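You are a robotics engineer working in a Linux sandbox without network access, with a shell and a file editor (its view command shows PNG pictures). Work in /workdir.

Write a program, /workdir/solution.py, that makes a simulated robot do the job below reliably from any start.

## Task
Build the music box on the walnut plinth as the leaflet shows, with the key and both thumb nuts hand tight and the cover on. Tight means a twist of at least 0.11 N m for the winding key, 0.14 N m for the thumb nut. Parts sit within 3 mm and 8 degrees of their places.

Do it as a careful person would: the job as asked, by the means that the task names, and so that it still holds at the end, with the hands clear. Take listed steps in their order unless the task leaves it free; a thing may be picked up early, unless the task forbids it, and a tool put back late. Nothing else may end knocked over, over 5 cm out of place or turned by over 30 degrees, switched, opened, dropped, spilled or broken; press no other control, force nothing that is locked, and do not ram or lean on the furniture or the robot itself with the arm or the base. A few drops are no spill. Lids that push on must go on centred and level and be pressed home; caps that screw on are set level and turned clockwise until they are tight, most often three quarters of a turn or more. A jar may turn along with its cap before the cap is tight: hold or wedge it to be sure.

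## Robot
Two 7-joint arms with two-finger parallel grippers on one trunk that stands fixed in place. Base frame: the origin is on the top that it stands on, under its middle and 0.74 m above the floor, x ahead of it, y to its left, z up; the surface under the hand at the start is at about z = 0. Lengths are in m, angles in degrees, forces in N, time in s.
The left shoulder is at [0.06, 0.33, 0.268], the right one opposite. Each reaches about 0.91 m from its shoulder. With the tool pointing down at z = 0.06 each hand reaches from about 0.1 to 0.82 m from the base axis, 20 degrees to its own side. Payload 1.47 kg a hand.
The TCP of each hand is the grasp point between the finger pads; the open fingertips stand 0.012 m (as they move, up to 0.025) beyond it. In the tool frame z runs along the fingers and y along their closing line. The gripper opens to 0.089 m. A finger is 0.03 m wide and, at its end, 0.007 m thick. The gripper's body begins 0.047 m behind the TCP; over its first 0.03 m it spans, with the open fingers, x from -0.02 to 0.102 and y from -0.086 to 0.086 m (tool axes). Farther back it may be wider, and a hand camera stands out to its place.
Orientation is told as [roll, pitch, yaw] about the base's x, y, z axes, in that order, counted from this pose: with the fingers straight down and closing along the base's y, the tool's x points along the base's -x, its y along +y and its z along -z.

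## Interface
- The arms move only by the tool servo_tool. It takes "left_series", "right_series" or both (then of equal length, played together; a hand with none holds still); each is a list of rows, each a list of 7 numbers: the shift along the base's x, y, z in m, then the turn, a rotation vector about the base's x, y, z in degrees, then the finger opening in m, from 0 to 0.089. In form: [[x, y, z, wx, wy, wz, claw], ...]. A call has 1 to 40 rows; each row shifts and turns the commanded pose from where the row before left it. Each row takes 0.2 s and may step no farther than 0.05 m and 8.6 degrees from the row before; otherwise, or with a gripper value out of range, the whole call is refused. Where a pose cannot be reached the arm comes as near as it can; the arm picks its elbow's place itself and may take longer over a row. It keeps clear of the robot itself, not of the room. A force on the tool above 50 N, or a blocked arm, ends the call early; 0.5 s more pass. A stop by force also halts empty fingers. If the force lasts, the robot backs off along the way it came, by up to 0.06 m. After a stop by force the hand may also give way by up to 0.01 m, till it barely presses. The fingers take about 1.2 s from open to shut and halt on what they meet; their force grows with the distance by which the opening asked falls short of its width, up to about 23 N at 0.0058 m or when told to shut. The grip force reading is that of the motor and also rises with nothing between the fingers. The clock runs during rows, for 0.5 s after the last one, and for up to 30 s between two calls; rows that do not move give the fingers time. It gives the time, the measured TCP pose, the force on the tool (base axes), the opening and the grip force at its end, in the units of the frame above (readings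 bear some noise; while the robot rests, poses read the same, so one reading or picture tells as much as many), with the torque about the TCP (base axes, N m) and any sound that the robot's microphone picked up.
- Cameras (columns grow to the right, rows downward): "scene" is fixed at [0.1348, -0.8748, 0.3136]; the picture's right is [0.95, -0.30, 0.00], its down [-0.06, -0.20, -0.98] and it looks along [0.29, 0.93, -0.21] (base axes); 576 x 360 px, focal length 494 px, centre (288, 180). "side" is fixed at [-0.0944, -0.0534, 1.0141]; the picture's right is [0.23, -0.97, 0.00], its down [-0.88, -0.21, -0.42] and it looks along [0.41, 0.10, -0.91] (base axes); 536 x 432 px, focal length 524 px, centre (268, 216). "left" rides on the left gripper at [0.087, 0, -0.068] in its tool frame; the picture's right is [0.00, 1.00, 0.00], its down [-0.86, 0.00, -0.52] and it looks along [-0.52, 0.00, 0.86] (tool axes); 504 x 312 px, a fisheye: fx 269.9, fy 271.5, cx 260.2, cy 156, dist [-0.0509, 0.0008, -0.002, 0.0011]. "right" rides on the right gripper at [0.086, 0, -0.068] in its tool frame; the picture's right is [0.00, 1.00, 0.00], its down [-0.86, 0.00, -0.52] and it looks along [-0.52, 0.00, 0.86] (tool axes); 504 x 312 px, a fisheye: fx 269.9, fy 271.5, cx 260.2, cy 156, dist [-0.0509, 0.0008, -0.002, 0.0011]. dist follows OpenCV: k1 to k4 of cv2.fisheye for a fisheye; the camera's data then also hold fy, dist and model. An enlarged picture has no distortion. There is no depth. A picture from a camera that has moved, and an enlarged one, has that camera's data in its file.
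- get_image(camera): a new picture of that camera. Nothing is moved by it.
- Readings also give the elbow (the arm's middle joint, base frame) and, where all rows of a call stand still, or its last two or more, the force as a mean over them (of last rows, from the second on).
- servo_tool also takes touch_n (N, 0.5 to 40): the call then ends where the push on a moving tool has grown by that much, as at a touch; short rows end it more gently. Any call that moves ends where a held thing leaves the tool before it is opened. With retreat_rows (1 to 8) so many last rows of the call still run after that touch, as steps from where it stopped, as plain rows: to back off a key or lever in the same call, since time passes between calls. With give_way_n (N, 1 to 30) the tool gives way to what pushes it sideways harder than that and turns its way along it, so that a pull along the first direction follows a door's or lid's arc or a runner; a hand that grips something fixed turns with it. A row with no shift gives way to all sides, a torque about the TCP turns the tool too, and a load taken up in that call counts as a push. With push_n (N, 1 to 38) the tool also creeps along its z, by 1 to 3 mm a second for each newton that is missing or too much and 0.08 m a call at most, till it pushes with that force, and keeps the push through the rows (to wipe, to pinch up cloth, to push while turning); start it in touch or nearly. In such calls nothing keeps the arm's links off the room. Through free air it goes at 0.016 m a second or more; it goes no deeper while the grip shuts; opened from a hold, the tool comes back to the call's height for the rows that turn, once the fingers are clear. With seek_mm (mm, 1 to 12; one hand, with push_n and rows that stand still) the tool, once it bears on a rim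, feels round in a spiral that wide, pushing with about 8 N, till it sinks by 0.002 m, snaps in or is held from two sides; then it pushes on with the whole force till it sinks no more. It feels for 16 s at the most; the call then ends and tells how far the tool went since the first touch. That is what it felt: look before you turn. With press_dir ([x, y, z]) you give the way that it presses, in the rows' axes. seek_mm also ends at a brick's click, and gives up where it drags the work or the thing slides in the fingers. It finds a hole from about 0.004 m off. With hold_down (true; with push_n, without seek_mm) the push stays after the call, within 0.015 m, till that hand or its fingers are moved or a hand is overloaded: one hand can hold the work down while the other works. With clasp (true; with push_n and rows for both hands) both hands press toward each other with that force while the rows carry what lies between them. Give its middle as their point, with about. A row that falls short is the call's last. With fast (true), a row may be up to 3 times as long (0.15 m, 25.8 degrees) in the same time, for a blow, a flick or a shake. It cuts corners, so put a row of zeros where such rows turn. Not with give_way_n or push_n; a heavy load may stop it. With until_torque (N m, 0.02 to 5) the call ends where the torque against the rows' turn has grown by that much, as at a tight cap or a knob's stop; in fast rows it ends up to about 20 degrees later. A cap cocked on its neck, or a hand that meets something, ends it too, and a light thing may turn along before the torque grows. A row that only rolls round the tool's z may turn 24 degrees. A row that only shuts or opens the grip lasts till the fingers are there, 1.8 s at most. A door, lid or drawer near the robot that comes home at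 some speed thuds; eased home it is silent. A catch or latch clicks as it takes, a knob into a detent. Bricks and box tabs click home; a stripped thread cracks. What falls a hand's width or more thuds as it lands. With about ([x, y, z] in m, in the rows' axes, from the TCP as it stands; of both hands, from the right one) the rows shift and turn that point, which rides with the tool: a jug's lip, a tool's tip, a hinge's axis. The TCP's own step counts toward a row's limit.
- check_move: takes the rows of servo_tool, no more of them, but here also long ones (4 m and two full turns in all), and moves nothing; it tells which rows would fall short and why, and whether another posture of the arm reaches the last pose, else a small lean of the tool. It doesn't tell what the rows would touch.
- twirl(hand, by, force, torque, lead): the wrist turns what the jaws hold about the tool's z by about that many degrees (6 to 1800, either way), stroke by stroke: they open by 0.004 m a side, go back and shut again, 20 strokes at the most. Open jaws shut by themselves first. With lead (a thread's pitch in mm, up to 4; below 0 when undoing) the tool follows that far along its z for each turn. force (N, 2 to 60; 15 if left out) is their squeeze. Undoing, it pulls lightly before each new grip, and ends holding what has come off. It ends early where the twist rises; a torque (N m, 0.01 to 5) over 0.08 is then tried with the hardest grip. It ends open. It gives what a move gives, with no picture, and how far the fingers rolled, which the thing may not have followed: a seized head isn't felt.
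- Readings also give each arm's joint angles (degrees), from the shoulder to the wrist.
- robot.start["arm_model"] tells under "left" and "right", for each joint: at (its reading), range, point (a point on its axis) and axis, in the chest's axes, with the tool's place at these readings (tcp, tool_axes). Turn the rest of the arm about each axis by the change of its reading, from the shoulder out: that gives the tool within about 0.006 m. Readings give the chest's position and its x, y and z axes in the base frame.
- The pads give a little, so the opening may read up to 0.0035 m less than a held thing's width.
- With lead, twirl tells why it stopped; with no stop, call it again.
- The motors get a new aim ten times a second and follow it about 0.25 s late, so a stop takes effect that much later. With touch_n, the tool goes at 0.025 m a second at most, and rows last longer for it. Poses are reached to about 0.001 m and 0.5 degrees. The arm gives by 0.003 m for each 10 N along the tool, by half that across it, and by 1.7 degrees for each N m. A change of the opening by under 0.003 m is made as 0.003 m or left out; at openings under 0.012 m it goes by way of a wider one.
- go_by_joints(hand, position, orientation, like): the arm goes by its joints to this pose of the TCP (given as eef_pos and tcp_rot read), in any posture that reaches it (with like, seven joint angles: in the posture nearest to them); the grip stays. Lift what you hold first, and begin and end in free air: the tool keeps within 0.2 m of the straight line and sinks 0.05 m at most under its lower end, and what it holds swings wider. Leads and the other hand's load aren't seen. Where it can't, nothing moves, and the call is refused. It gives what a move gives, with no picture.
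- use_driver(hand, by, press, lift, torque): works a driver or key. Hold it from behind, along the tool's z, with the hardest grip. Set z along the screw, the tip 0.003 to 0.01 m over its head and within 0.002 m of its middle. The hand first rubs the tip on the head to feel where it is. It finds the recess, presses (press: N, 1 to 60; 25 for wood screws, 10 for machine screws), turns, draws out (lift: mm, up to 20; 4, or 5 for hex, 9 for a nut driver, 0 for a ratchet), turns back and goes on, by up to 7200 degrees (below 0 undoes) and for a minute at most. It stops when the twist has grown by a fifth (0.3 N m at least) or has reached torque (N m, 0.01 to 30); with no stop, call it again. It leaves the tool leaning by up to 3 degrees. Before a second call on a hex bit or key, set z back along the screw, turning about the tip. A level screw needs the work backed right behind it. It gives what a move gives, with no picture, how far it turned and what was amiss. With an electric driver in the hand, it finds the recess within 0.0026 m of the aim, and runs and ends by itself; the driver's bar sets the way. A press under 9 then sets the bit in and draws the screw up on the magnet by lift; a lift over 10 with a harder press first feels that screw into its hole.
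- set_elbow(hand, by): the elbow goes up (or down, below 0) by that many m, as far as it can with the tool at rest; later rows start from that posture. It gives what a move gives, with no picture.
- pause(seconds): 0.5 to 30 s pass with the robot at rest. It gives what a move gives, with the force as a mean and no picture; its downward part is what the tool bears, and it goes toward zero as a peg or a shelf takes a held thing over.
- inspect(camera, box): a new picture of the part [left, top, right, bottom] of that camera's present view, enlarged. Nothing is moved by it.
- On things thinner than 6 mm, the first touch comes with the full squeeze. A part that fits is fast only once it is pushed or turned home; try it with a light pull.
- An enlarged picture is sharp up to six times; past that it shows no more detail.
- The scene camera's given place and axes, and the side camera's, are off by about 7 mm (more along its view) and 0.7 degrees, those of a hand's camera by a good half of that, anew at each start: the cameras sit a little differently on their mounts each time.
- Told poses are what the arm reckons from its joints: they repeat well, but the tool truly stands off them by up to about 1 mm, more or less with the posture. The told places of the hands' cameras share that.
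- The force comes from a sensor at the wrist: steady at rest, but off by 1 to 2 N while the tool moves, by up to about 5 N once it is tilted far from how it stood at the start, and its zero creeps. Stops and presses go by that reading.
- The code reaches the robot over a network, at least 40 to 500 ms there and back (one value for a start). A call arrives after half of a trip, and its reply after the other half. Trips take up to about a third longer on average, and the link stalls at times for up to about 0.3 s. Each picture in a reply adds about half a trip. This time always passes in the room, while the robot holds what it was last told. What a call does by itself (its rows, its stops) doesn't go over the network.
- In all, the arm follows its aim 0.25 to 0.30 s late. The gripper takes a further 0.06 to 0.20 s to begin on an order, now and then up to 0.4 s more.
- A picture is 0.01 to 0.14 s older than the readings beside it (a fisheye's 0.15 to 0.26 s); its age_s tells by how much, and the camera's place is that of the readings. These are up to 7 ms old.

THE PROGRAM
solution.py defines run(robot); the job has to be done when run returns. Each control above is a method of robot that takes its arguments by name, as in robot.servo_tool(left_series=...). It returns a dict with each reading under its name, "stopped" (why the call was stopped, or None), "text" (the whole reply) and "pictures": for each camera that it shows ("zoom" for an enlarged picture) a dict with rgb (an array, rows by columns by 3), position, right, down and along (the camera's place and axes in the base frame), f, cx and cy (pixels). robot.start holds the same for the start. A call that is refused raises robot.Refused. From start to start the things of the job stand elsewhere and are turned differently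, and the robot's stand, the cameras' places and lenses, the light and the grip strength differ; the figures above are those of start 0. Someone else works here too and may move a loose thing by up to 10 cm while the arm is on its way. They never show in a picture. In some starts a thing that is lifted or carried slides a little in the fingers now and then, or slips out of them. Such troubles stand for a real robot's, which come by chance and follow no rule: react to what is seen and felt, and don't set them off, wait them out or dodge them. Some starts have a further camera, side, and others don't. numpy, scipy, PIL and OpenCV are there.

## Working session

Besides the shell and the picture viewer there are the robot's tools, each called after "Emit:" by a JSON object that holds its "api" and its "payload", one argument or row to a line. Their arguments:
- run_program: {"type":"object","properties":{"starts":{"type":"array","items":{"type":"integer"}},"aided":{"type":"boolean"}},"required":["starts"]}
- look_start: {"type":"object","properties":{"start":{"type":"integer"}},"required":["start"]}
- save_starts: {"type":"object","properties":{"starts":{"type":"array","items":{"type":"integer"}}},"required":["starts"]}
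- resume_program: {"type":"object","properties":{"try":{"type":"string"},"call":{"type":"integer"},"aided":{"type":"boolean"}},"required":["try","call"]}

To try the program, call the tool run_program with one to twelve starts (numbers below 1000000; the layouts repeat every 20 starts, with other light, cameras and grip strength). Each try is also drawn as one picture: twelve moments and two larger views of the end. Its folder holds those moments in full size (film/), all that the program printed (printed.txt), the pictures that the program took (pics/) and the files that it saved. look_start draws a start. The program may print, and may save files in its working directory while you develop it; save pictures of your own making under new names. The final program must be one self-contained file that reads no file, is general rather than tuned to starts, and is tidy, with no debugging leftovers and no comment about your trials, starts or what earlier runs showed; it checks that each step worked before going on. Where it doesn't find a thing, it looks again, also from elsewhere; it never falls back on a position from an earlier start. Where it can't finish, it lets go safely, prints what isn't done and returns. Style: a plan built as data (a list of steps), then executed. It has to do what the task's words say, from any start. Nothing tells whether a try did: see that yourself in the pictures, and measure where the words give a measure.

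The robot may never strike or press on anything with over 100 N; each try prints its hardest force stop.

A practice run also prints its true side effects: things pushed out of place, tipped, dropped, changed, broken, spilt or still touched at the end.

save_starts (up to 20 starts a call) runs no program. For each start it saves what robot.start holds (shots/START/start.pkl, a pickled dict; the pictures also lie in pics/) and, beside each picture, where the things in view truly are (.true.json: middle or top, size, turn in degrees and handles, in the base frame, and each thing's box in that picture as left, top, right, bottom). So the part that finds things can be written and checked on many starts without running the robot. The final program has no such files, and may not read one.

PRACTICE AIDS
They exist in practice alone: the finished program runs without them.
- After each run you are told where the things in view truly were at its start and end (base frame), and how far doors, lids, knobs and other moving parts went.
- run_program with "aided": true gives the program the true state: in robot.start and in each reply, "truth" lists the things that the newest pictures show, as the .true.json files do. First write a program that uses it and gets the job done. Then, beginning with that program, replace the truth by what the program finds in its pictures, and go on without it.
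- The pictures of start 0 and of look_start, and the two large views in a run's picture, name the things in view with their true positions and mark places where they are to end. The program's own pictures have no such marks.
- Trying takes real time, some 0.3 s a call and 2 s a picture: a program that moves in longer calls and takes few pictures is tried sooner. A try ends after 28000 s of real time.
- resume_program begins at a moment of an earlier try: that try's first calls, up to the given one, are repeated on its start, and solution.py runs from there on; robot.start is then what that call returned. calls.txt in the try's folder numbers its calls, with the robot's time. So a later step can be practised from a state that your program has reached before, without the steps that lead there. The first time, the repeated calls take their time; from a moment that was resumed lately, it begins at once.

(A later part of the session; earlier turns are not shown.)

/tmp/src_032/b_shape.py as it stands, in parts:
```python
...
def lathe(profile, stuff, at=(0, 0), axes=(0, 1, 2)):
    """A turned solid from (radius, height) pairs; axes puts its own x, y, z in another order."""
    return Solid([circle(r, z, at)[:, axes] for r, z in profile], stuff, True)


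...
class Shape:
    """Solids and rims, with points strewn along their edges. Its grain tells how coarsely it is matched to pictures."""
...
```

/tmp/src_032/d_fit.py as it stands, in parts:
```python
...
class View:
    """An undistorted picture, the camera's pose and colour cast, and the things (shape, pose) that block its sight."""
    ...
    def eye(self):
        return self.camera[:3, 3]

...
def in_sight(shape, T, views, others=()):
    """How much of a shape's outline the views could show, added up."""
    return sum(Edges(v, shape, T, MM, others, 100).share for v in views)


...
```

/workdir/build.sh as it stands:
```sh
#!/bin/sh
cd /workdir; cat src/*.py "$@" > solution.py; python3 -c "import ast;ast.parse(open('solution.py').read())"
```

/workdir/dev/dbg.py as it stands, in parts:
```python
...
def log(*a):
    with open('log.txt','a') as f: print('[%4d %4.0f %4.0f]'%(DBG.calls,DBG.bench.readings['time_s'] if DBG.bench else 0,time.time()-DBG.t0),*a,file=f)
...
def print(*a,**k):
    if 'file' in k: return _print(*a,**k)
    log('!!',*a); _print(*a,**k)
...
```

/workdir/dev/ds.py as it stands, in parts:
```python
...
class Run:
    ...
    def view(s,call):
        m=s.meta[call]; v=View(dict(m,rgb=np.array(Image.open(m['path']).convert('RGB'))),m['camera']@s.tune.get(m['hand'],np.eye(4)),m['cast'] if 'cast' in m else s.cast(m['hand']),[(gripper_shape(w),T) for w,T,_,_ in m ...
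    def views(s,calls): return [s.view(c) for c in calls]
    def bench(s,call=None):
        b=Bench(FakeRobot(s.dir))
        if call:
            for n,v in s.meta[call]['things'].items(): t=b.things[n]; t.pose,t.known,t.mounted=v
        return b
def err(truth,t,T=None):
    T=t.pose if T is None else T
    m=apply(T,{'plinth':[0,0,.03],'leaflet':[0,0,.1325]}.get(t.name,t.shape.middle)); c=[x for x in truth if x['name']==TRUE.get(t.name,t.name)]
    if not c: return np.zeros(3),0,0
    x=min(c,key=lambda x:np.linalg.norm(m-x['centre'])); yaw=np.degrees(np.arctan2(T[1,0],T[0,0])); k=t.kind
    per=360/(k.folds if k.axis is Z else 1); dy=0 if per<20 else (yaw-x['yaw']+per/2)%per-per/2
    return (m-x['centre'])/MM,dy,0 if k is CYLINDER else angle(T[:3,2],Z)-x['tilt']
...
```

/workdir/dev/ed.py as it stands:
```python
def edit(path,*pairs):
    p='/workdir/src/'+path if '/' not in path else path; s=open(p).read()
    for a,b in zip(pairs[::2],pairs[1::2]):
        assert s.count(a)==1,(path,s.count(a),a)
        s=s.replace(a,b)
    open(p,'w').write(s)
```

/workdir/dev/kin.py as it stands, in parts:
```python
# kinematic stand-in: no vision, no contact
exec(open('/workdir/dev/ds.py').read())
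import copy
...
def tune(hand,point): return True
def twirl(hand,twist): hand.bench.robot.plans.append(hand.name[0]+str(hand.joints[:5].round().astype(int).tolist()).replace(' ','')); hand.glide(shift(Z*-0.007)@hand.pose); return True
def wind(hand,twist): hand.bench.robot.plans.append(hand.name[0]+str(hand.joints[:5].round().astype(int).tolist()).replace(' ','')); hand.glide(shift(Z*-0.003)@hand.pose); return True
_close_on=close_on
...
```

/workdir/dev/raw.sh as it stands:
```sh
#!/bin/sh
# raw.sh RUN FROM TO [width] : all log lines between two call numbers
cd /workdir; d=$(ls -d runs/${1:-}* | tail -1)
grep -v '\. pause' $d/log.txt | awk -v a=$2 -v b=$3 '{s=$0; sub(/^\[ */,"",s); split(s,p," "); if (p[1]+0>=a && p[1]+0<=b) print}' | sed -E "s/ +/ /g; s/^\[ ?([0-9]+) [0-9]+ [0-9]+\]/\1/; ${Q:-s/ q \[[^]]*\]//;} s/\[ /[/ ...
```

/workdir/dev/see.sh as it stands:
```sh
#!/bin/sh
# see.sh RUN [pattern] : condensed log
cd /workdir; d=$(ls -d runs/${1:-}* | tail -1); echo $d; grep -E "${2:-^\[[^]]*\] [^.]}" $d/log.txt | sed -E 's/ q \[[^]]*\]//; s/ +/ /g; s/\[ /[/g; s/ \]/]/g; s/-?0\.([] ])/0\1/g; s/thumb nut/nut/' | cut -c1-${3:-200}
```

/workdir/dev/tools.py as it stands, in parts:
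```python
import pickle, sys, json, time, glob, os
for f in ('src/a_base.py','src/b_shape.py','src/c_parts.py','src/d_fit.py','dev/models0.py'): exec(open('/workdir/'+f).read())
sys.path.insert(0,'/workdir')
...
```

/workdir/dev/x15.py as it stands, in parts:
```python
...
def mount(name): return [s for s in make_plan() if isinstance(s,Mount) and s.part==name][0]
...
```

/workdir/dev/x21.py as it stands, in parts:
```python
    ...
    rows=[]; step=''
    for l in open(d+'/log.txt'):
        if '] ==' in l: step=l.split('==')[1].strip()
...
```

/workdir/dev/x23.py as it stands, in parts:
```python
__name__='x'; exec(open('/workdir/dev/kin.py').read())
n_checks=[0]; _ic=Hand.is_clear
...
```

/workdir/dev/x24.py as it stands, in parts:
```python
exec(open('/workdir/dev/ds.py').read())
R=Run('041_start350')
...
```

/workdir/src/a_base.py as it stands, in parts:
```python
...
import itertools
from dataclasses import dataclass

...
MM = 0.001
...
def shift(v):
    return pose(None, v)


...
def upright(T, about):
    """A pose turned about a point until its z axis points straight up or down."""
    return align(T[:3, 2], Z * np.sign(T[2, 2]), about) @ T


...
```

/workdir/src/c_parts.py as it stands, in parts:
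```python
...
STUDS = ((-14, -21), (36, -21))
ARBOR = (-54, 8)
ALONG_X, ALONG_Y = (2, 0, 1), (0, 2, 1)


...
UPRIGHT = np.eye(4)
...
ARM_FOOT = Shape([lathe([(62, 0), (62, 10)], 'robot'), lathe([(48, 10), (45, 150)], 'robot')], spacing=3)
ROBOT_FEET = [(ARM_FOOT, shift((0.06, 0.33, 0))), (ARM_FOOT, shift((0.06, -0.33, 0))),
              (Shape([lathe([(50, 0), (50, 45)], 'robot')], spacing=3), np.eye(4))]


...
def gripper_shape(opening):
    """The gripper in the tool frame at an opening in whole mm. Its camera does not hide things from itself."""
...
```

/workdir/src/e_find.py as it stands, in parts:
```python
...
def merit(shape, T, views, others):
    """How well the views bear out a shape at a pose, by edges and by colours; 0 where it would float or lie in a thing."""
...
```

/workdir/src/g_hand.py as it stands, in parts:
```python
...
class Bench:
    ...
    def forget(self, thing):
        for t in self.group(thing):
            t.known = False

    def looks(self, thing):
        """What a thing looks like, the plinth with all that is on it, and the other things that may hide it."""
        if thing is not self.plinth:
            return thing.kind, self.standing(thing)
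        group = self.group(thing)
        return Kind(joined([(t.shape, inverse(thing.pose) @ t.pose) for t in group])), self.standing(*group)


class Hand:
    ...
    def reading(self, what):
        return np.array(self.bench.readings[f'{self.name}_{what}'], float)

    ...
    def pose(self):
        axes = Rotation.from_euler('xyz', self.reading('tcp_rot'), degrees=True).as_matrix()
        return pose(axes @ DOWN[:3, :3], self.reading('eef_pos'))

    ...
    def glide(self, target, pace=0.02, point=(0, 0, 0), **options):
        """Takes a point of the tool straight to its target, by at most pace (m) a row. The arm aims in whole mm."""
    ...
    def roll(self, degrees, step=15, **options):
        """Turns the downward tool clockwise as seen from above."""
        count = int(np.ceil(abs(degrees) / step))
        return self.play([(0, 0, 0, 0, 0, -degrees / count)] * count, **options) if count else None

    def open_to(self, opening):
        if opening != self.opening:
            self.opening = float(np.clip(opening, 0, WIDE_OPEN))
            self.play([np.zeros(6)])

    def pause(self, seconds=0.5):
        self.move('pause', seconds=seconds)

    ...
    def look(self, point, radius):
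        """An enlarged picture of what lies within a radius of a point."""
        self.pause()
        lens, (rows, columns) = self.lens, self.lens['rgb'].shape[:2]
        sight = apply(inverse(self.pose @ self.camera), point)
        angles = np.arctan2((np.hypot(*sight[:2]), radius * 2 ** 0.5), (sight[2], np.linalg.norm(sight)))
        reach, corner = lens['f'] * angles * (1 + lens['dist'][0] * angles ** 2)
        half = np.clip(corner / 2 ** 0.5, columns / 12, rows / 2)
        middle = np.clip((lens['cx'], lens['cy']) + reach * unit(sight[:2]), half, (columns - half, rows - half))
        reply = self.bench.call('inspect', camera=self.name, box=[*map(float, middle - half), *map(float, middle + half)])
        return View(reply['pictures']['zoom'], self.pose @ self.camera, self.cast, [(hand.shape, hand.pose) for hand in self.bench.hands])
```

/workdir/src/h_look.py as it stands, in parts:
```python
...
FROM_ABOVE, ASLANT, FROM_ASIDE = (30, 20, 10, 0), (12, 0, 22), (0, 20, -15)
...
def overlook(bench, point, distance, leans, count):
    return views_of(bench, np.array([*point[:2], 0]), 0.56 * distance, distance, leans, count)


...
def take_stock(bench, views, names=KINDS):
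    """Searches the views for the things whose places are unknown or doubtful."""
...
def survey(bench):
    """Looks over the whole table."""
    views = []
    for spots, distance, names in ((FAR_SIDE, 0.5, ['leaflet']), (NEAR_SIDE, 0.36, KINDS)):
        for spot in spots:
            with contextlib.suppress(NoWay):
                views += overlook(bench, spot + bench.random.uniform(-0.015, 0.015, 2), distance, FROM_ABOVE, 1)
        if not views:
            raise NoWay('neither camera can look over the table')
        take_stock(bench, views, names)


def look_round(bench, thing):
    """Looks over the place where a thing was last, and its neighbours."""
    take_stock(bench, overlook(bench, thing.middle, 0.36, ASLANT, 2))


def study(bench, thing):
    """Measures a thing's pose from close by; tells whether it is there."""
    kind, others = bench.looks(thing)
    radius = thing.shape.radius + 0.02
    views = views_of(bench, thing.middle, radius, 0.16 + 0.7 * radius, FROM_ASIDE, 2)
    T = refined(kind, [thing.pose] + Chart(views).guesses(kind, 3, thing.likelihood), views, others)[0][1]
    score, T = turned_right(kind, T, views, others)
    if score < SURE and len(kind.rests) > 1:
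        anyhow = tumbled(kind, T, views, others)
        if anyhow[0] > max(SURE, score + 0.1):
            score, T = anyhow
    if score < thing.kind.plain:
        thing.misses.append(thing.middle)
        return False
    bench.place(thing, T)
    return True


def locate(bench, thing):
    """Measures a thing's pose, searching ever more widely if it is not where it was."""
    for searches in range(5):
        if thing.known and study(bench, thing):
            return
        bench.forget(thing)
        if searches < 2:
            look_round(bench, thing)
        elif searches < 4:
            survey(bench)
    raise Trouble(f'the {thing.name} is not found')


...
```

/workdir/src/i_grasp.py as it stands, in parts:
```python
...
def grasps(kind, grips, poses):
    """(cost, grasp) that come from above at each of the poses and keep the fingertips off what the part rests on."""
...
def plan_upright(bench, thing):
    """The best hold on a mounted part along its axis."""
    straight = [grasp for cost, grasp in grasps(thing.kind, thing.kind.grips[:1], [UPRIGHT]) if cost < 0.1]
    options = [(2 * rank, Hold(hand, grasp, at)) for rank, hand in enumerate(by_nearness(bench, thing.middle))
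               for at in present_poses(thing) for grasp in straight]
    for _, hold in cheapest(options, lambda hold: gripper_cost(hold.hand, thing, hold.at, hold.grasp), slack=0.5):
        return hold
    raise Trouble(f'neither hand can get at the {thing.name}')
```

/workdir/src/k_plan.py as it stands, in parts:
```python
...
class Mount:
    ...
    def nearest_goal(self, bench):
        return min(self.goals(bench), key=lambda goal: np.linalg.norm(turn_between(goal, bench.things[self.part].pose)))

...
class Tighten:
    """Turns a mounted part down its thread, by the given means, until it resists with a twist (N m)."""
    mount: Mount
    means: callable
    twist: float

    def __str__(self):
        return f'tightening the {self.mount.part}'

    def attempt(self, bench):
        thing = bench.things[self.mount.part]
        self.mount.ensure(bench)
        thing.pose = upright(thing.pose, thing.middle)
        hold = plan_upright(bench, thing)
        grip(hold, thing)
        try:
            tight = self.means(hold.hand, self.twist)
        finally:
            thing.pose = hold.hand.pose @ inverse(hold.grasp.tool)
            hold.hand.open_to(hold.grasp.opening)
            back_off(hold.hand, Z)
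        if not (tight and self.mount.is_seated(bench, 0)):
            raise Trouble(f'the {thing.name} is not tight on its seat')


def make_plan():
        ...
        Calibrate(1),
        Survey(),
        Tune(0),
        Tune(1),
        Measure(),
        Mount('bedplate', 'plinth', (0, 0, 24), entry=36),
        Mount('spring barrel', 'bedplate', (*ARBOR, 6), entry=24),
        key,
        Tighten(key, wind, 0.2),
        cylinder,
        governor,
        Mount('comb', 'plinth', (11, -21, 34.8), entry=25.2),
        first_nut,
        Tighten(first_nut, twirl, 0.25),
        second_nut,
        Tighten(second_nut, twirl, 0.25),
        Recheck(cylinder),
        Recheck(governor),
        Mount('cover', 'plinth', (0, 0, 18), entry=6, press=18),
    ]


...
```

```bash
cd /workdir && Q=' ' sh dev/raw.sh 043_start345 284 318 330 | grep -v "go_by\|STOCK" | cut -c1-215
```

```text
284 track winding key 0.79 moved [0 0.3 0] [0.1 0 0] ERR [0.5 1. -0.5] yaw 180 tilt 0/0
285 . servo r 5 [0 0 -4. 0 0 0] {t4.0} -> [327.3 -63.6 84.4] [0.0 0.1 25.7] F [-0.5 -0.6 -0.3] Tz 0.01 w 14.8 q [49 -3 -4 147 0 36 -161]  
286 . servo r 1 [0 0 0 0 0 0] -> [327.3 -63.6 84.4] [0.0 0.1 25.7] F [-0.4 -0.9 -0.2] Tz 0.02 w 4.9 q [49 -3 -4 147 0 36 -160]  
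287 . servo r 13 [0 0 0 0 0 -190] {'push_n': 3 'until_torque': 0.12} -> [326.9 -64.2 83.6] [-0.2 0.2 -164.6] F [-1.9 -1.8 2.5] Tz 0.03 w 4.9 q [40 -3 4 147 0 35 29]  
288 . servo r 1 [0 0 0 0 0 0] -> [326.8 -64.2 82.6] [-0.2 0.2 -164.1] F [-0.7 -0.5 0.3] Tz 0.02 w 44.8 q [40 -3 4 147 0 35 29]  
289 . servo r 1 [0 0 1. -0.2 0.1 -0.5] -> [326.7 -64. 83.8] [0.3 -0.3 -164.6] F [-0.7 -0.6 0.1] Tz 0.02 w 44.8 q [40 -3 5 147 0 36 30]  
290 . servo r 9 [0 0 0 0 0 180] -> [327.1 -64. 84.3] [0.1 -0.3 15.5] F [-0.6 -0.8 -0.4] Tz 0.02 w 44.8 q [44 -3 1 147 0 35 -151]  
291 . servo r 1 [0 0 0 0 0 0] -> [327.1 -63.9 83.7] [0.1 -0.3 15.3] F [-0.9 -0.7 -0.5] Tz 0.02 w 4.9 q [44 -3 1 147 0 35 -150]  
292 . servo r 13 [0 0 0 0 0 -190] {'push_n': 3 'until_torque': 0.12} -> [327. -64.2 83.2] [0.0 -0.2 -175.3] F [-2.8 -1.9 5.0] Tz 0.03 w 4.9 q [36 -3 9 147 1 36 39]  
293 . servo r 1 [0 0 0 0 0 0] -> [327. -64.2 83.1] [0.0 -0.2 -175.6] F [-0.9 -0.6 -0.3] Tz 0.02 w 44.8 q [36 -3 9 147 1 36 40]  
294 . servo r 9 [0 0 0 0 0 180] -> [327.3 -64.3 81.7] [0.1 -0.3 5.3] F [-0.9 -1.1 -0.4] Tz 0.02 w 44.8 q [39 -3 6 148 0 35 -141]  
295 . servo r 1 [0 0 0 0 0 0] -> [327.7 -64. 83.] [0.1 -0.3 5.1] F [-0.8 -1.9 3.2] Tz 0.03 w 5.3 q [39 -3 6 147 0 35 -140]  
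296 . servo r 13 [0 0 0 0 0 -190] {'push_n': 3 'until_torque': 0.12} -> [326.9 -64.2 82.5] [0.0 -0.3 174.9] F [-1.7 -1.2 2.8] Tz 0.03 w 4.9 q [32 -3 13 147 1 36 49]  
297 . servo r 1 [0 0 0 0 0 0] -> [327.6 -64.4 81.5] [0.0 -0.3 174.8] F [-0.8 -0.7 -0.1] Tz 0.02 w 44.8 q [32 -2 13 147 1 36 49]  
298 . servo r 1 [-1. 0 1. 0 0 0] -> [326.3 -64.8 82.7] [-0.1 -0.2 174.9] F [-0.8 -0.5 -0.2] Tz 0.02 w 44.8 q [32 -3 13 147 2 36 49]  
299 . servo r 9 [0 0 0 0 0 180] -> [325.9 -64.4 82.3] [0.1 -0.3 -4.6] F [-0.8 -0.5 -0.1] Tz 0.02 w 44.8 q [36 -3 9 148 0 35 -131]  
300 . servo r 1 [0 0 0 0 0 0] -> [325.9 -64.4 83.1] [0.1 -0.3 -4.8] F [-0.7 -0.8 -0.1] Tz 0.01 w 5.3 q [36 -3 9 148 0 35 -131]  
301 . servo r 13 [0 0 0 0 0 -190] {'push_n': 3 'until_torque': 0.12} -> [327.7 -64.1 82.6] [0.1 -0.1 164.6] F [3.0 -0.7 1.3] Tz 0.03 w 5.3 q [29 -3 16 147 1 36 59]  
302 . servo r 1 [0 0 0 0 0 0] -> [326. -64.7 81.6] [0.1 -0.1 165.1] F [-0.5 -0.6 -0.1] Tz 0.02 w 44.8 q [29 -3 16 147 1 36 59]  
303 . servo r 1 [2. 1. 1. 0.1 -0.1 -0.5] -> [327.6 -63. 82.5] [0.1 -0.1 164.5] F [-0.6 -0.6 0.1] Tz 0.02 w 44.8 q [29 -2 16 147 1 36 60]  
304 . servo r 9 [0 0 0 0 0 180] -> [328. -63.5 82.2] [0.3 -0.2 -15.3] F [-0.6 -0.8 -0.2] Tz 0.02 w 44.8 q [33 -3 12 147 1 35 -121]  
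305 . servo r 1 [0 0 0 0 0 0] -> [327.9 -63.6 81.9] [0.2 -0.1 -15.5] F [-0.9 -1.3 0.0] Tz 0.01 w 4.9 q [33 -3 12 147 1 35 -120]  
306 . servo r 13 [0 0 0 0 0 -190] {'push_n': 3 'until_torque': 0.12} -> [327. -63. 81.5] [0.1 -0.3 154.4] F [-4.4 -1.0 3.1] Tz 0.02 w 5.3 q [27 -2 18 147 2 36 69]  
307 . servo r 1 [0 0 0 0 0 0] -> [327. -63. 81.4] [0.1 -0.2 154.3] F [-0.7 -0.8 0.1] Tz 0.02 w 44.8 q [27 -2 18 147 2 36 69]  
308 . servo r 9 [0 0 0 0 0 180] -> [328. -63. 80.4] [0.2 -0.3 -25.5] F [-0.6 -0.5 0.0] Tz 0.02 w 44.8 q [31 -2 14 147 1 35 -110]  
309 . servo r 1 [0 0 0 0 0 0] -> [328.6 -63.3 81.5] [0.1 -0.3 -25.5] F [-1.6 -2.2 2.9] Tz 0.02 w 4.9 q [31 -2 14 147 1 35 -110]  
310 . servo r 13 [0 0 0 0 0 -190] {'push_n': 3 'until_torque': 0.12} -> [327.1 -63.3 81.] [0.0 -0.3 -167.9] F [-2.2 -0.5 0.4] Tz -0.07 w 5.3 q [27 -2 18 147 2 36 32]  STOP 12 (right hand): the torque grew by the amo
311 . servo r 1 [0 0 0 0 0 -6.] -> [327.8 -63.9 81.1] [0.1 -0.3 -173.5] F [0.5 -1.6 -0.4] Tz 0.24 w 5.3 q [27 -2 18 147 1 36 37]  
313 . servo r 1 [0 0 0 0 0 -6.] -> [327.8 -63.8 81.1] [0.2 -0.2 -179.2] F [1.2 -4.0 0.5] Tz 0.35 w 5.3 q [26 -2 18 147 1 36 43]  
315 . servo r 1 [0 0 0 0 0 0] -> [327.6 -63.7 81.1] [-0.1 -0.3 -180.0] F [-0.6 -0.9 -0.2] Tz 0.01 w 14.8 q [26 -2 18 147 2 35 43]  
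316 . servo r 11 [0 0 50 0 0 0] {t12} -> [327.4 -63.4 131.3] [-0.1 -0.2 -179.9] F [-0.5 -0.7 -0.2] Tz 0.02 w 14.8 q [27 -10 18 144 4 45 41]  
318 . servo r 1 [0 0 0 0 0 0] -> [338.4 -64. 143.1] [-0.1 -0.3 -179.9] F [-0.5 -0.7 0.0] Tz 0.02 w 88.9 q [42 -9 2 142 1 47 43]  
```

View /workdir/runs/043_start341/f0452_stock0.jpg

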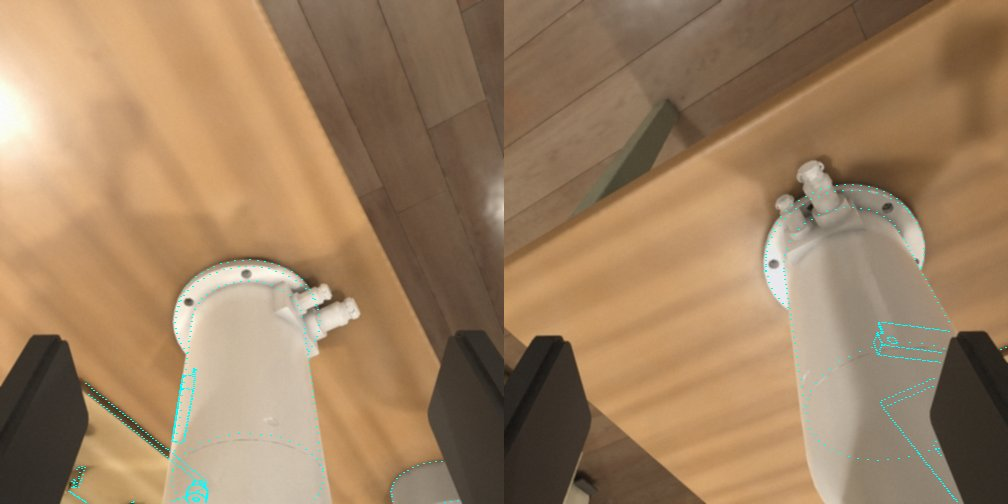

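```bash
cd /workdir && python3 - <<'EOF'
exec(open('/workdir/dev/ed.py').read())
s=open('src/j_moves.py').read(); i=s.index('def twirl(hand')
s=s[:i]+'''def screw_down(hand, opening, travel, twist):
    """Turns the gripped part clockwise, half a turn at a stroke, until it resists with this twist (N m).

    It has so far to travel down its thread; between strokes the fingers go back round it at this opening."""
    top, turned = hand.pose[:3, 3], 0.0
    for _ in range(24):
        stroke, unloaded = np.clip(100 - hand.wound, 30, 190), hand.reading('wrist_torque')[2]
        if hand.roll(stroke, push_n=3, until_torque=0.12):
            for _ in range(8):
                hand.roll(6)
                hand.pause()
                if abs(hand.reading('wrist_torque')[2] - unloaded) > twist:
                    return True
        turned += stroke
        hand.open_to(opening)
        hand.glide(pose(upright(hand.pose, top)[:3, :3], top - Z * min(travel, PITCH * turned / 360)))
        hand.roll(-180, 20)
        hand.open_to(0)
    return False
'''
open('src/j_moves.py','w').write(s)
edit('c_parts.py', "ARBOR = (-54, 8)\n", "ARBOR = (-54, 8)\nPITCH = 1 * MM    # of the threads on the studs and the arbor\n")
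edit('c_parts.py', """ROBOT_FEET = [(ARM_FOOT, shift((0.06, 0.33, 0))), (ARM_FOOT, shift((0.06, -0.33, 0))),
              (Shape([lathe([(50, 0), (50, 45)], 'robot')], spacing=3), np.eye(4))]
""", """ARM_COLUMN = Shape([lathe([(66, 0), (56, 30), (56, 330)], 'robot')], spacing=5)    # what an arm's first link may hide
ARM_PLACES = [shift((0.06, 0.33, 0)), shift((0.06, -0.33, 0))]
ROBOT_FEET = [(ARM_FOOT, T) for T in ARM_PLACES] + [(Shape([lathe([(50, 0), (50, 45)], 'robot')], spacing=3), np.eye(4))]
""")
edit('g_hand.py', """        return View(reply['pictures']['zoom'], self.pose @ self.camera, self.cast, [(hand.shape, hand.pose) for hand in self.bench.hands])""",
"""        blockers = [(hand.shape, hand.pose) for hand in self.bench.hands] + [(ARM_COLUMN, T) for T in ARM_PLACES]
        return View(reply['pictures']['zoom'], self.pose @ self.camera, self.cast, blockers)""")
edit('h_look.py', """        if thing.known and study(bench, thing):
            return
        bench.forget(thing)
        if searches < 2:
            look_round(bench, thing)
        elif searches < 4:
            survey(bench)
""", """        with contextlib.suppress(NoWay):
            if thing.known and study(bench, thing):
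                return
        if thing.known:
            thing.misses.append(thing.middle)
        bench.forget(thing)
        if searches < 2:
            look_round(bench, thing)
        elif searches < 4:
            survey(bench)
""", """    if score < thing.kind.plain:
        thing.misses.append(thing.middle)
        return False
""", """    if score < thing.kind.plain:
        return False
""", """    take_stock(bench, overlook(bench, thing.middle, 0.36, ASLANT, 2))
""", """    with contextlib.suppress(NoWay):
        take_stock(bench, overlook(bench, thing.middle, 0.36, ASLANT, 2))
""")
edit('i_grasp.py', """    \"\"\"The best hold on a mounted part along its axis.\"\"\"
    straight = [grasp for cost, grasp in grasps(thing.kind, thing.kind.grips[:1], [UPRIGHT]) if cost < 0.1]
""", """    \"\"\"The best hold on a mounted part along its axis, high enough for the fingers to swing over its neighbours.\"\"\"
    straight = [dataclasses.replace(grasp, tool=shift(2 * MM * Z) @ grasp.tool)
                for cost, grasp in grasps(thing.kind, thing.kind.grips[:1], [UPRIGHT]) if cost < 0.1]
""".replace('dataclasses.replace','replace'))
edit('a_base.py', "from dataclasses import dataclass", "from dataclasses import dataclass, replace")
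edit('k_plan.py', '''    """Turns a mounted part down its thread, by the given means, until it resists with a twist (N m)."""
    mount: Mount
    means: callable
    twist: float
''', '''    """Turns a mounted part of some breadth (mm) down its thread until it resists with a twist (N m)."""
    mount: Mount
    breadth: float
    twist: float
''', """        try:
            tight = self.means(hold.hand, self.twist)
""", """        travel = max(0.0, thing.pose[2, 3] - self.mount.nearest_goal(bench)[2, 3])
        try:
            tight = screw_down(hold.hand, 1.3 * self.breadth * MM, travel, self.twist)
""", "Tighten(key, wind, 0.2)", "Tighten(key, breadth=34, twist=0.2)", "Tighten(first_nut, twirl, 0.25)", "Tighten(first_nut, breadth=22, twist=0.21)", "Tighten(second_nut, twirl, 0.25)", "Tighten(second_nut, breadth=22, twist=0.21)")
s=open('dev/kin.py').read()
import re
s=re.sub(r"def twirl\(hand,twist\):.*\n","",s); s=s.replace("def wind(hand,twist)","def screw_down(hand,opening,travel,twist)").replace("hand.glide(shift(Z*-0.003)@hand.pose); return True","hand.glide(shift(Z*-travel)@hand.pose); return True")
open('dev/kin.py','w').write(s)
s=open('dev/ds.py').read(); s=s.replace("[(gripper_shape(w),T) for w,T,_,_ in m['hands']]);","[(gripper_shape(w),T) for w,T,_,_ in m['hands']]+[(ARM_COLUMN,T) for T in ARM_PLACES]);"); open('dev/ds.py','w').write(s)
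EOF
cat src/b_shape.py | sed -n 1,170p | grep -n "def lathe" -A14; grep -n "class Solid" -A28 src/b_shape.py
```

```text
39:def lathe(profile, stuff, at=(0, 0), axes=(0, 1, 2)):
40-    """A turned solid from (radius, height) pairs; axes puts its own x, y, z in another order."""
41-    return Solid([circle(r, z, at)[:, axes] for r, z in profile], stuff, True)
42-
43-
44-def prism(outline, span, stuff, axes=(0, 1, 2), round_sides=False):
45-    return Solid([np.array([(u, v, w) for u, v in outline])[:, axes] for w in span], stuff, round_sides)
46-
47-
48-def block(xs, ys, zs, stuff):
49-    return prism([(xs[0], ys[0]), (xs[1], ys[0]), (xs[1], ys[1]), (xs[0], ys[1])], zs, stuff)
50-
51-
52-def oblong(x, y, radius, z):
53-    """A ring of corners round a rectangle of these half sizes, with rounded corners."""
7:class Solid:
8-    """A convex solid lofted through rings of corners. Round ones show no edges along their side."""
9-
10-    def __init__(self, rings, stuff, round_sides=False):
11-        self.rings, self.stuff, self.round_sides = np.array(rings, float) * MM, stuff, round_sides
12-        rings, after = self.rings, np.roll(self.rings, -1, 1)
13-        middle = rings.mean((0, 1))
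14-        sides = unit(np.cross(after[1:] - rings[:-1], rings[1:] - after[:-1]))
15-        sides *= np.sign(((rings[1:] + rings[:-1] - 2 * middle) * sides).sum(-1, keepdims=True))
16-        cap = unit(np.cross(rings[0], after[0]).sum(0))
17-        cap *= np.sign(cap @ (rings[-1].mean(0) - middle))
18-        ends = np.broadcast_to(cap, (1,) + sides.shape[1:])
19-        self.faces = np.concatenate([-ends, sides, ends])
20-        self.normals = np.vstack([-cap, cap, sides.reshape(-1, 3)])
21-        self.offsets = (self.normals * np.vstack([rings[0, 0], rings[-1, 0], rings[1:].reshape(-1, 3)])).sum(1)
22-
23-    def edges(self):
24-        """Start, end, the normals of the two faces that meet there, and whether it is a crease."""
25-        rings, sides = self.rings, self.faces[1:-1]
26-        hoops = (rings, np.roll(rings, -1, 1), self.faces[:-1], self.faces[1:])
27-        seams = (rings[:-1], rings[1:], np.roll(sides, 1, 1), sides)
28-        a, b, n1, n2 = (np.vstack([h.reshape(-1, 3), s.reshape(-1, 3)]) for h, s in zip(hoops, seams))
29-        crease = (n1 * n2).sum(1) < 0.85
30-        crease[rings.size // 3:] &= not self.round_sides
31-        return a, b, n1, n2, crease
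32-
33-
34-def circle(radius, z, at=(0, 0), corners=32):
35-    a = np.linspace(0, 2 * np.pi, corners, endpoint=False)
```

```bash
cd /workdir && python3 - <<'EOF'
exec(open('/workdir/dev/ed.py').read())
edit('c_parts.py', "lathe([(66, 0), (56, 30), (56, 330)], 'robot')", "lathe([(58, 0), (58, 330)], 'robot')")
EOF
cat > dev/x25.py <<'EOF'
exec(open('/workdir/dev/ds.py').read())
import re
for pat in sys.argv[1:]:
    R=Run(pat); L=[l for l in open(R.dir+'/log.txt') if 'STOCK' in l][:2]; sets=[eval(l[l.index('STOCK')+5:]) for l in L]
    b=R.bench(); truth=R.meta[min(c for c in R.meta if c>sets[1][-1])]['truth']; t0=time.time()
    take_stock(b,R.views(sets[0]),['leaflet']); views=R.views(sets[1]); take_stock(b,views)
    out=[]
    for n,t in b.things.items():
        e=err(truth,t)
        if not t.known: out.append(n+' missing')
        elif np.linalg.norm(e[0])>(12 if not t.kind.grips else 5): kind,others=b.looks(t); out.append(f'{n} {e[0].round()} {merit(t.shape,t.pose,views,others):.2f} sight {in_sight(t.shape,t.pose,views,others):.1f} at {np.round(t.middle/MM)}')
    print(pat,'%.0fs'%(time.time()-t0),out,flush=True)
EOF
export OMP_NUM_THREADS=1; (python3 dev/x25.py 041_start351 041_start343 > /tmp/a.txt &); python3 dev/x25.py 043_start341 043_start345; sleep 20; cat /tmp/a.txt
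```

```text
043_start341 104s ['cover [1. 1. 5.] 0.40 sight 2.5 at [ 408. -246.   52.]', 'governor [ -5.  -3. -14.] 0.32 sight 2.0 at [281. 299.  11.]']
043_start345 96s ['second thumb nut [-14.  74.  30.] 0.37 sight 1.1 at [ 254. -290.   47.]']
041_start351 103s []
041_start343 93s ['governor [ -6.  -1. -17.] 0.53 sight 1.0 at [34. 97. -0.]']
```

```bash
cd /workdir && ./build.sh dev/dbg.py
```

```text
(no output)
```

Emit:
{"api": "run_program", "payload": {
  "starts": [355,357,360,363,365,359],
  "aided": true
}}

```text
start 355: the program ran to its end; ended at 1728 s after 984 calls; force stops 0; side effects: none; picture: runs/044_start355/film.png
truly, at the start (base frame, m): walnut plinth middle [0.3, -0.02, 0.03], turned -90.0 degrees; bedplate middle [0.373, 0.22, 0.032], turned -90.0 degrees; spring barrel middle [0.301, 0.199, 0.016], turned -13.0 degrees; pinned cylinder middle [0.322, -0.24, 0.024], turned -87.0 degrees; fan governor middle [0.163, 0.196, 0.017], turned -13.0 degrees; steel comb middle [0.329, -0.343, 0.021], turned -87.0 degrees; clear cover middle [0.409, -0.28, 0.047], turned -87.0 degrees; winding key middle [0.39, 0.093, 0.005], turned -15.0 degrees; thumb nut middle [0.353, -0.147, 0.009], turned 67.0 degrees; thumb nut middle [0.264, -0.329, 0.017], turned -87.0 degrees; movement board middle [0.325, 0.22, 0.009], turned -90.0 degrees; music box leaflet middle [0.59, 0.0, 0.133], turned -88.0 degrees; cover board middle [0.347, -0.284, 0.016], turned -87.0 degrees; pen pot middle [0.65, 0.48, 0.049], turned -70.0 degrees
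truly, at the end (base frame, m): walnut plinth middle [0.3, -0.02, 0.03], turned -90.0 degrees; bedplate middle [0.3, -0.021, 0.039], turned -91.0 degrees; spring barrel middle [0.308, 0.033, 0.038], turned 37.0 degrees; pinned cylinder middle [0.311, -0.033, 0.046], turned -91.0 degrees; fan governor middle [0.307, -0.086, 0.047], turned -91.0 degrees; steel comb middle [0.285, -0.031, 0.04], turned -90.0 degrees; clear cover middle [0.301, -0.019, 0.057], turned 90.0 degrees; winding key middle [0.308, 0.033, 0.057], turned 66.0 degrees; thumb nut middle [0.279, -0.056, 0.054], turned 83.0 degrees; thumb nut middle [0.278, -0.006, 0.054], turned 86.0 degrees
While mounting the bedplate: the bedplate slipped out of the fingers.
While mounting the bedplate: the bedplate slipped out of the fingers.
While mounting the cylinder: the cylinder slipped out of the fingers.
While mounting the cylinder: neither hand can take the cylinder.
While mounting the governor: the governor cannot be put there as it is held.
The music box is built.

start 357: the program ran to its end; ended at 1620 s after 926 calls; force stops 0; side effects: none; picture: runs/044_start357/film.png
truly, at the start (base frame, m): walnut plinth middle [0.327, -0.004, 0.03], turned -87.0 degrees; bedplate middle [0.382, 0.263, 0.032], turned -19.0 degrees; spring barrel middle [0.224, 0.351, 0.008], turned 85.0 degrees; pinned cylinder middle [0.25, -0.241, 0.019], turned 0.0 degrees; fan governor middle [0.19, 0.235, 0.017], turned 152.0 degrees; steel comb middle [0.328, -0.344, 0.021], turned -91.0 degrees; clear cover middle [0.412, -0.288, 0.047], turned -91.0 degrees; winding key middle [0.229, 0.154, 0.012], turned -119.0 degrees; thumb nut middle [0.286, -0.146, 0.009], turned 141.0 degrees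; thumb nut middle [0.265, -0.325, 0.017], turned -91.0 degrees; cover board middle [0.35, -0.287, 0.016], turned -91.0 degrees; music box leaflet middle [0.605, 0.033, 0.133], turned -89.0 degrees; movement board middle [0.325, 0.22, 0.009], turned -90.0 degrees
truly, at the end (base frame, m): walnut plinth middle [0.327, -0.002, 0.03], turned -89.0 degrees; bedplate middle [0.327, -0.002, 0.039], turned -90.0 degrees; spring barrel middle [0.335, 0.051, 0.038], turned -4.0 degrees; pinned cylinder middle [0.339, -0.013, 0.046], turned -90.0 degrees; fan governor middle [0.335, -0.068, 0.047], turned 90.0 degrees; steel comb middle [0.313, -0.014, 0.04], turned -90.0 degrees; clear cover middle [0.327, -0.001, 0.057], turned 91.0 degrees; winding key middle [0.335, 0.051, 0.057], turned -58.0 degrees; thumb nut middle [0.306, -0.038, 0.054], turned 18.0 degrees; thumb nut middle [0.305, 0.012, 0.054], turned 34.0 degrees
The music box is built.

start 360: the program ran to its end; ended at 1596 s after 884 calls; force stops 0; side effects: none; picture: runs/044_start360/film.png
truly, at the start (base frame, m): walnut plinth middle [0.321, -0.014, 0.03], turned -104.0 degrees; bedplate middle [0.404, 0.207, 0.025], turned 14.0 degrees; spring barrel middle [0.218, 0.292, 0.013], turned 134.0 degrees; pinned cylinder middle [0.323, -0.225, 0.024], turned -90.0 degrees; fan governor middle [0.21, 0.359, 0.017], turned 83.0 degrees; steel comb middle [0.324, -0.328, 0.021], turned -90.0 degrees; clear cover middle [0.417, -0.278, 0.047], turned 89.0 degrees; winding key middle [0.25, 0.158, 0.013], turned -56.0 degrees; thumb nut middle [0.277, -0.226, 0.017], turned 29.0 degrees; thumb nut middle [0.26, -0.31, 0.017], turned -90.0 degrees; music box leaflet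 middle [0.608, -0.069, 0.133], turned -88.0 degrees; movement board middle [0.325, 0.22, 0.009], turned -90.0 degrees; cover board middle [0.345, -0.27, 0.016], turned -90.0 degrees; pen pot middle [0.65, 0.48, 0.049], turned -70.0 degrees
truly, at the end (base frame, m): walnut plinth middle [0.319, -0.017, 0.03], turned -105.0 degrees; bedplate middle [0.32, -0.017, 0.039], turned -106.0 degrees; spring barrel middle [0.343, 0.032, 0.038], turned -136.0 degrees; pinned cylinder middle [0.329, -0.031, 0.046], turned -106.0 degrees; fan governor middle [0.309, -0.083, 0.047], turned -106.0 degrees; steel comb middle [0.303, -0.024, 0.04], turned -105.0 degrees; clear cover middle [0.319, -0.016, 0.057], turned -105.0 degrees; winding key middle [0.343, 0.032, 0.057], turned 50.0 degrees; thumb nut middle [0.303, 0.002, 0.054], turned 94.0 degrees; thumb nut middle [0.29, -0.047, 0.054], turned 20.0 degrees
The music box is built.

start 363: the program ran to its end; ended at 1786 s after 954 calls; force stops 0; side effects: none; picture: runs/044_start363/film.png
truly, at the start (base frame, m): walnut plinth middle [0.201, -0.119, 0.03], turned -98.0 degrees; bedplate middle [0.271, 0.087, 0.032], turned 113.0 degrees; spring barrel middle [0.189, 0.234, 0.012], turned -68.0 degrees; pinned cylinder middle [0.224, -0.3, 0.019], turned 107.0 degrees; fan governor middle [0.04, 0.098, 0.017], turned 75.0 degrees; steel comb middle [0.229, -0.432, 0.021], turned -95.0 degrees; clear cover middle [0.375, -0.463, 0.044], turned 17.0 degrees; winding key middle [0.177, 0.054, 0.019], turned -90.0 degrees; thumb nut middle [0.279, -0.318, 0.017], turned -67.0 degrees; thumb nut middle [0.18, -0.405, 0.017], turned -40.0 degrees; music box leaflet middle [0.505,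 -0.146, 0.133], turned -90.0 degrees; cover board middle [0.255, -0.376, 0.016], turned -95.0 degrees; tape measure middle [0.55, -0.62, 0.033], turned -65.0 degrees; movement board middle [0.225, 0.12, 0.009], turned -90.0 degrees
truly, at the end (base frame, m): walnut plinth middle [0.202, -0.119, 0.03], turned -98.0 degrees; bedplate middle [0.202, -0.119, 0.039], turned -98.0 degrees; spring barrel middle [0.217, -0.067, 0.038], turned 87.0 degrees; pinned cylinder middle [0.212, -0.131, 0.046], turned -98.0 degrees; fan governor middle [0.2, -0.185, 0.047], turned 82.0 degrees; steel comb middle [0.186, -0.128, 0.04], turned -98.0 degrees; clear cover middle [0.203, -0.118, 0.057], turned -98.0 degrees; winding key middle [0.217, -0.067, 0.057], turned -128.0 degrees; thumb nut middle [0.176, -0.152, 0.054], turned 12.0 degrees; thumb nut middle [0.183, -0.103, 0.054], turned 3.0 degrees
While mounting the second thumb nut: the second thumb nut is not where it was.
The music box is built.

start 365: the program ran to its end; ended at 1586 s after 925 calls; force stops 0; side effects: none; picture: runs/044_start365/film.png
truly, at the start (base frame, m): walnut plinth middle [0.302, -0.113, 0.03], turned -110.0 degrees; bedplate middle [0.382, 0.136, 0.032], turned -82.0 degrees; spring barrel middle [0.298, 0.175, 0.016], turned 49.0 degrees; pinned cylinder middle [0.28, -0.275, 0.019], turned 18.0 degrees; fan governor middle [0.168, 0.247, 0.017], turned -101.0 degrees; steel comb middle [0.324, -0.428, 0.021], turned -90.0 degrees; clear cover middle [0.407, -0.371, 0.047], turned -90.0 degrees; winding key middle [0.261, 0.064, 0.013], turned 67.0 degrees; thumb nut middle [0.268, -0.364, 0.017], turned -54.0 degrees; thumb nut middle [0.281, -0.423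, 0.017], turned 116.0 degrees; music box leaflet middle [0.601, -0.077, 0.133], turned -93.0 degrees; movement board middle [0.335, 0.129, 0.009], turned -82.0 degrees; cover board middle [0.345, -0.371, 0.016], turned -90.0 degrees
truly, at the end (base frame, m): walnut plinth middle [0.302, -0.113, 0.03], turned -110.0 degrees; bedplate middle [0.302, -0.113, 0.039], turned -111.0 degrees; spring barrel middle [0.329, -0.066, 0.038], turned 12.0 degrees; pinned cylinder middle [0.309, -0.127, 0.046], turned -111.0 degrees; fan governor middle [0.286, -0.177, 0.047], turned -111.0 degrees; steel comb middle [0.284, -0.119, 0.04], turned -110.0 degrees; clear cover middle [0.302, -0.113, 0.057], turned 71.0 degrees; winding key middle [0.329, -0.066, 0.057], turned 172.0 degrees; thumb nut middle [0.287, -0.093, 0.054], turned 89.0 degrees; thumb nut middle [0.27, -0.14, 0.054], turned -70.0 degrees
While mounting the spring barrel: the spring barrel slipped out of the fingers.
The music box is built.

start 359: the program ran to its end; ended at 2169 s after 1223 calls; force stops 0; side effects: none; picture: runs/044_start359/film.png
truly, at the start (base frame, m): walnut plinth middle [0.25, -0.12, 0.03], turned -90.0 degrees; bedplate middle [0.312, 0.128, 0.032], turned -90.0 degrees; spring barrel middle [0.245, 0.227, 0.016], turned 26.0 degrees; pinned cylinder middle [0.327, -0.245, 0.011], turned -174.0 degrees; fan governor middle [0.222, 0.086, 0.025], turned 25.0 degrees; steel comb middle [0.274, -0.428, 0.021], turned -90.0 degrees; clear cover middle [0.386, -0.416, 0.047], turned -179.0 degrees; winding key middle [0.32, 0.019, 0.008], turned 67.0 degrees; thumb nut middle [0.192, -0.253, 0.009], turned 46.0 degrees; thumb nut middle [0.21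, -0.41, 0.017], turned -90.0 degrees; music box leaflet middle [0.546, -0.119, 0.133], turned -86.0 degrees; cover board middle [0.295, -0.37, 0.016], turned -90.0 degrees; movement board middle [0.264, 0.128, 0.009], turned -90.0 degrees
truly, at the end (base frame, m): walnut plinth middle [0.249, -0.12, 0.03], turned -95.0 degrees; bedplate middle [0.249, -0.119, 0.039], turned -96.0 degrees; spring barrel middle [0.263, -0.067, 0.038], turned 119.0 degrees; pinned cylinder middle [0.26, -0.132, 0.046], turned -96.0 degrees; fan governor middle [0.251, -0.186, 0.047], turned 84.0 degrees; steel comb middle [0.234, -0.129, 0.04], turned -95.0 degrees; clear cover middle [0.249, -0.119, 0.057], turned -95.0 degrees; winding key middle [0.262, -0.067, 0.057], turned 45.0 degrees; thumb nut middle [0.225, -0.154, 0.054], turned -16.0 degrees; thumb nut middle [0.229, -0.104, 0.054], turned -68.0 degrees
While tightening the first thumb nut: the first thumb nut is not tight on its seat.
The music box is built.
```

```bash
cd /workdir && python3 - <<'EOF'
import glob,re
for d in sorted(glob.glob('runs/044_*')):
    L=open(d+'/log.txt').read().split('\n'); cur=None; out=[]
    for l in L:
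        if '] ==' in l:
            if cur: out.append(cur)
            cur=[l.split('==')[1].split()[-2][:3],0,[],0] if 'tightening' in l else None
        elif cur:
            if 'push_n' in l:
                cur[1]+=1; F=eval(re.search(r' F (\[.*?\])',l)[1]); cur[3]=max(cur[3],round((F[0]**2+F[1]**2)**.5,1))
                if 'torque grew' in l: cur[2].append('|')
            if '. pause' in l and "'" in l: cur[2].append(l.split()[-1].strip(')'))
    print(d[-3:],' ; '.join(f"{c[0]} n={c[1]} F={c[3]} {' '.join(c[2])}" for c in out)[:600])
EOF
sh dev/see.sh 044_start355 '\] (!|==|PLAN|SEAT)' 150 | head -50
```

```text
355 win n=7 F=2.6 | 0.18 0.2 ; thu n=13 F=3.6 | 0.1 0.13 0.26 ; thu n=14 F=1.6 | 0.2 0.17 0.2 0.14 0.13 -0.02 0.03 -0.04 | 0.15
357 win n=7 F=3.8 | 0.14 0.18 0.23 ; thu n=16 F=8.2 | 0.14 0.1 0.14 0.13 0.18 0.14 0.08 0.09 | 0.15 0.18 0.16 0.16 0.16 0.12 0.06 0.01 | 0.18 0.17 0.18 0.1 0.07 -0.01 0.0 0.16 | 0.29 ; thu n=13 F=1.9 | 0.14 0.08 0.14 0.23
359 win n=8 F=2.6 | 0.17 0.23 ; thu n=24 F=9.3 | 0.11 0.14 0.12 0.1 0.04 -0.02 -0.06 -0.07 | 0.11 0.12 0.08 0.07 0.05 -0.02 -0.06 0.06 | 0.14 0.15 0.09 0.08 -0.02 -0.06 -0.01 0.21 | 0.16 0.16 0.16 0.17 0.11 0.11 0.05 0.06 | 0.13 0.14 0.14 0.15 0.06 0.08 0.0 0.16 | 0.15 0.15 0.14 0.13 0.07 0.01 0.01 0.19 | 0.13 0.13 0.11 0.11 0.09 0.02 0.0 0.15 | 0.12 0.14 0.12 0.03 0.02 -0.03 0.02 0.11 | 0.17 0.16 0.13 0.04 -0.01 -0.02 -0.02 0.12 | 0.1 0.16 0.03 0.03 -0.03 -0.04 -0.01 0.19 ; thu n=5 F=2.6 | 0.14 0.11 0.05 0.03 -0.01 -0.07 0.05 0.14 | 0.09 0.09 0.12 0.0 -0.08 -0.07 0.17 0.15 | 0.16 0.07 0.09 0.07 0
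360 win n=7 F=2.3 | 0.08 0.25 ; thu n=18 F=9.7 | 0.11 0.22 ; thu n=14 F=1.6 | 0.11 0.14 0.11 0.14 0.12 0.09 -0.07 -0.05 | 0.18
363 win n=8 F=4.0 | 0.16 0.17 0.3 ; thu n=15 F=6.0 | 0.1 0.16 0.17 0.21 0.12 0.14 0.04 0.04 | 0.19 0.11 0.1 0.06 0.02 -0.03 -0.01 0.15 | 0.11 0.16 0.03 0.04 0.0 -0.1 ; thu n=16 F=8.7 | 0.12 0.15 0.23 0.07 0.13 0.06 -0.09 -0.05 | 0.05 0.1 0.13 -0.05 -0.01 -0.04 -0.07 0.12 | 0.16 0.05 0.0 -0.07 0.16 0.26
365 win n=7 F=2.3 | 0.2 ; thu n=14 F=1.5 | 0.08 0.13 0.14 0.17 0.12 0.11 0.03 0.04 | 0.15 0.12 0.04 0.09 0.01 -0.11 -0.03 0.2 ; thu n=15 F=1.7 | 0.11 0.18 0.11 0.08 0.03 0.1 -0.08 -0.11 | 0.1 0.15 0.08 0.03 0.04 -0.05 -0.07 0.08 | 0.08 0.16
runs/044_start355
[0 0 1] == calibrating the left camera
[2 1 2] == calibrating the right camera
[4 3 4] == finding the plinth and the parts
[37 55 319] == tuning the left camera
[57 119 363] == tuning the right camera
[78 162 397] == measuring the plinth
[84 173 409] == mounting the bedplate
[97 195 431] PLAN bedplate [('l', 58, 'tilt 0'), ('l', 58, 'tilt 0')]
[109 216 446] !! While mounting the bedplate: the bedplate slipped out of the fingers.
[109 216 446] == mounting the bedplate
[123 240 470] PLAN bedplate [('l', 58, 'tilt 0'), ('l', 58, 'tilt 0')]
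[138 265 496] !like left [56 3 0 136 0 41 -34] got [33 1 15 140 -1 39 -42]
[138 265 496] !! While mounting the bedplate: the bedplate slipped out of the fingers.
[138 265 496] == mounting the bedplate
[152 288 530] PLAN bedplate [('l', 58, 'tilt 6'), ('l', 58, 'tilt 0')]
[195 360 624] SEAT bedplate [-0.2 -0.4 0.1] [0.1 0.1 0.2]
[195 360 624] SEAT bedplate [-0.2 -0.4 0.1] [0.1 0.1 0.2]
[195 360 624] == mounting the spring barrel
[207 386 648] PLAN spring barrel [('l', 33, 'tilt 0'), ('l', 33, 'tilt 0')]
[246 448 705] SEAT spring barrel [-0.2 -0.2 0.1] [-0.1 -0.2 0.5]
[246 448 705] SEAT spring barrel [-0.2 -0.2 0.1] [-0.1 -0.2 0.5]
[246 448 705] == mounting the winding key
[258 469 735] PLAN winding key [('l', 34, 'tilt 0'), ('l', 34, 'tilt 53'), ('r', 5, 'tilt 52'), ('r', 5, 'tilt 0')]
[259 483 742] !like left [36 -2 0 139 1 43 110] got [26 -2 10 140 1 43 110]
[316 561 819] SEAT winding key [0.2 0.5 3.5] [-0.6 0.2 0]
[316 561 819] SEAT winding key [0.2 0.5 3.5] [-0.6 0.2 0]
[316 561 819] == tightening the winding key
[322 569 830] SEAT winding key [0.3 0.5 3.3] [-0.5 0.2 0]
[322 569 830] SEAT winding key [0.3 0.5 3.3] [-0.5 0.2 0]
[323 572 833] !like right [56 2 0 132 0 46 -35] got [44 2 12 132 -1 46 -34]
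[374 659 958] SEAT winding key [2.1 0.2 0.1] [0 0 4.9]
[374 659 958] SEAT winding key [2.1 0.2 0.1] [0 0 4.9]
[374 659 958] == mounting the cylinder
[386 679 986] PLAN cylinder [('r', 22, 'tilt 15'), ('r', 22, 'tilt 0')]
[400 710 1011] !! While mounting the cylinder: the cylinder slipped out of the fingers.
[400 710 1011] == mounting the cylinder
[414 737 1055] PLAN cylinder None
[414 737 1124] !! While mounting the cylinder: neither hand can take the cylinder.
[414 737 1124] == mounting the cylinder
[426 787 1182] PLAN cylinder [('r', 70, 'tilt 0'), ('r', 70, 'tilt 38'), ('l', 22, 'tilt 37'), ('l', 22, 'tilt 0')]
[486 898 1328] SEAT cylinder [-0.7 -0.7 0.2] [0 4.4 0.1]
[486 898 1328] SEAT cylinder [-0.7 -0.7 0.2] [0 4.4 0.1]
[486 898 1328] == mounting the governor
[498 924 1366] PLAN governor [('r', 26, 'tilt 1'), ('r', 26, 'tilt 0')]
[512 953 1387] !! While mounting the governor: the governor cannot be put there as it is held.
[518 969 1401] == mounting the governor
[526 981 1414] ! stale governor ERR [-0.3 -0.2 11.8] yaw 2 tilt 0/0
[532 993 1427] PLAN governor [('r', 26, 'tilt 0'), ('r', 26, 'tilt 0')]
[573 1055 1496] SEAT governor [0.2 0.7 -0.3] [0 -0.1 0.1]
```

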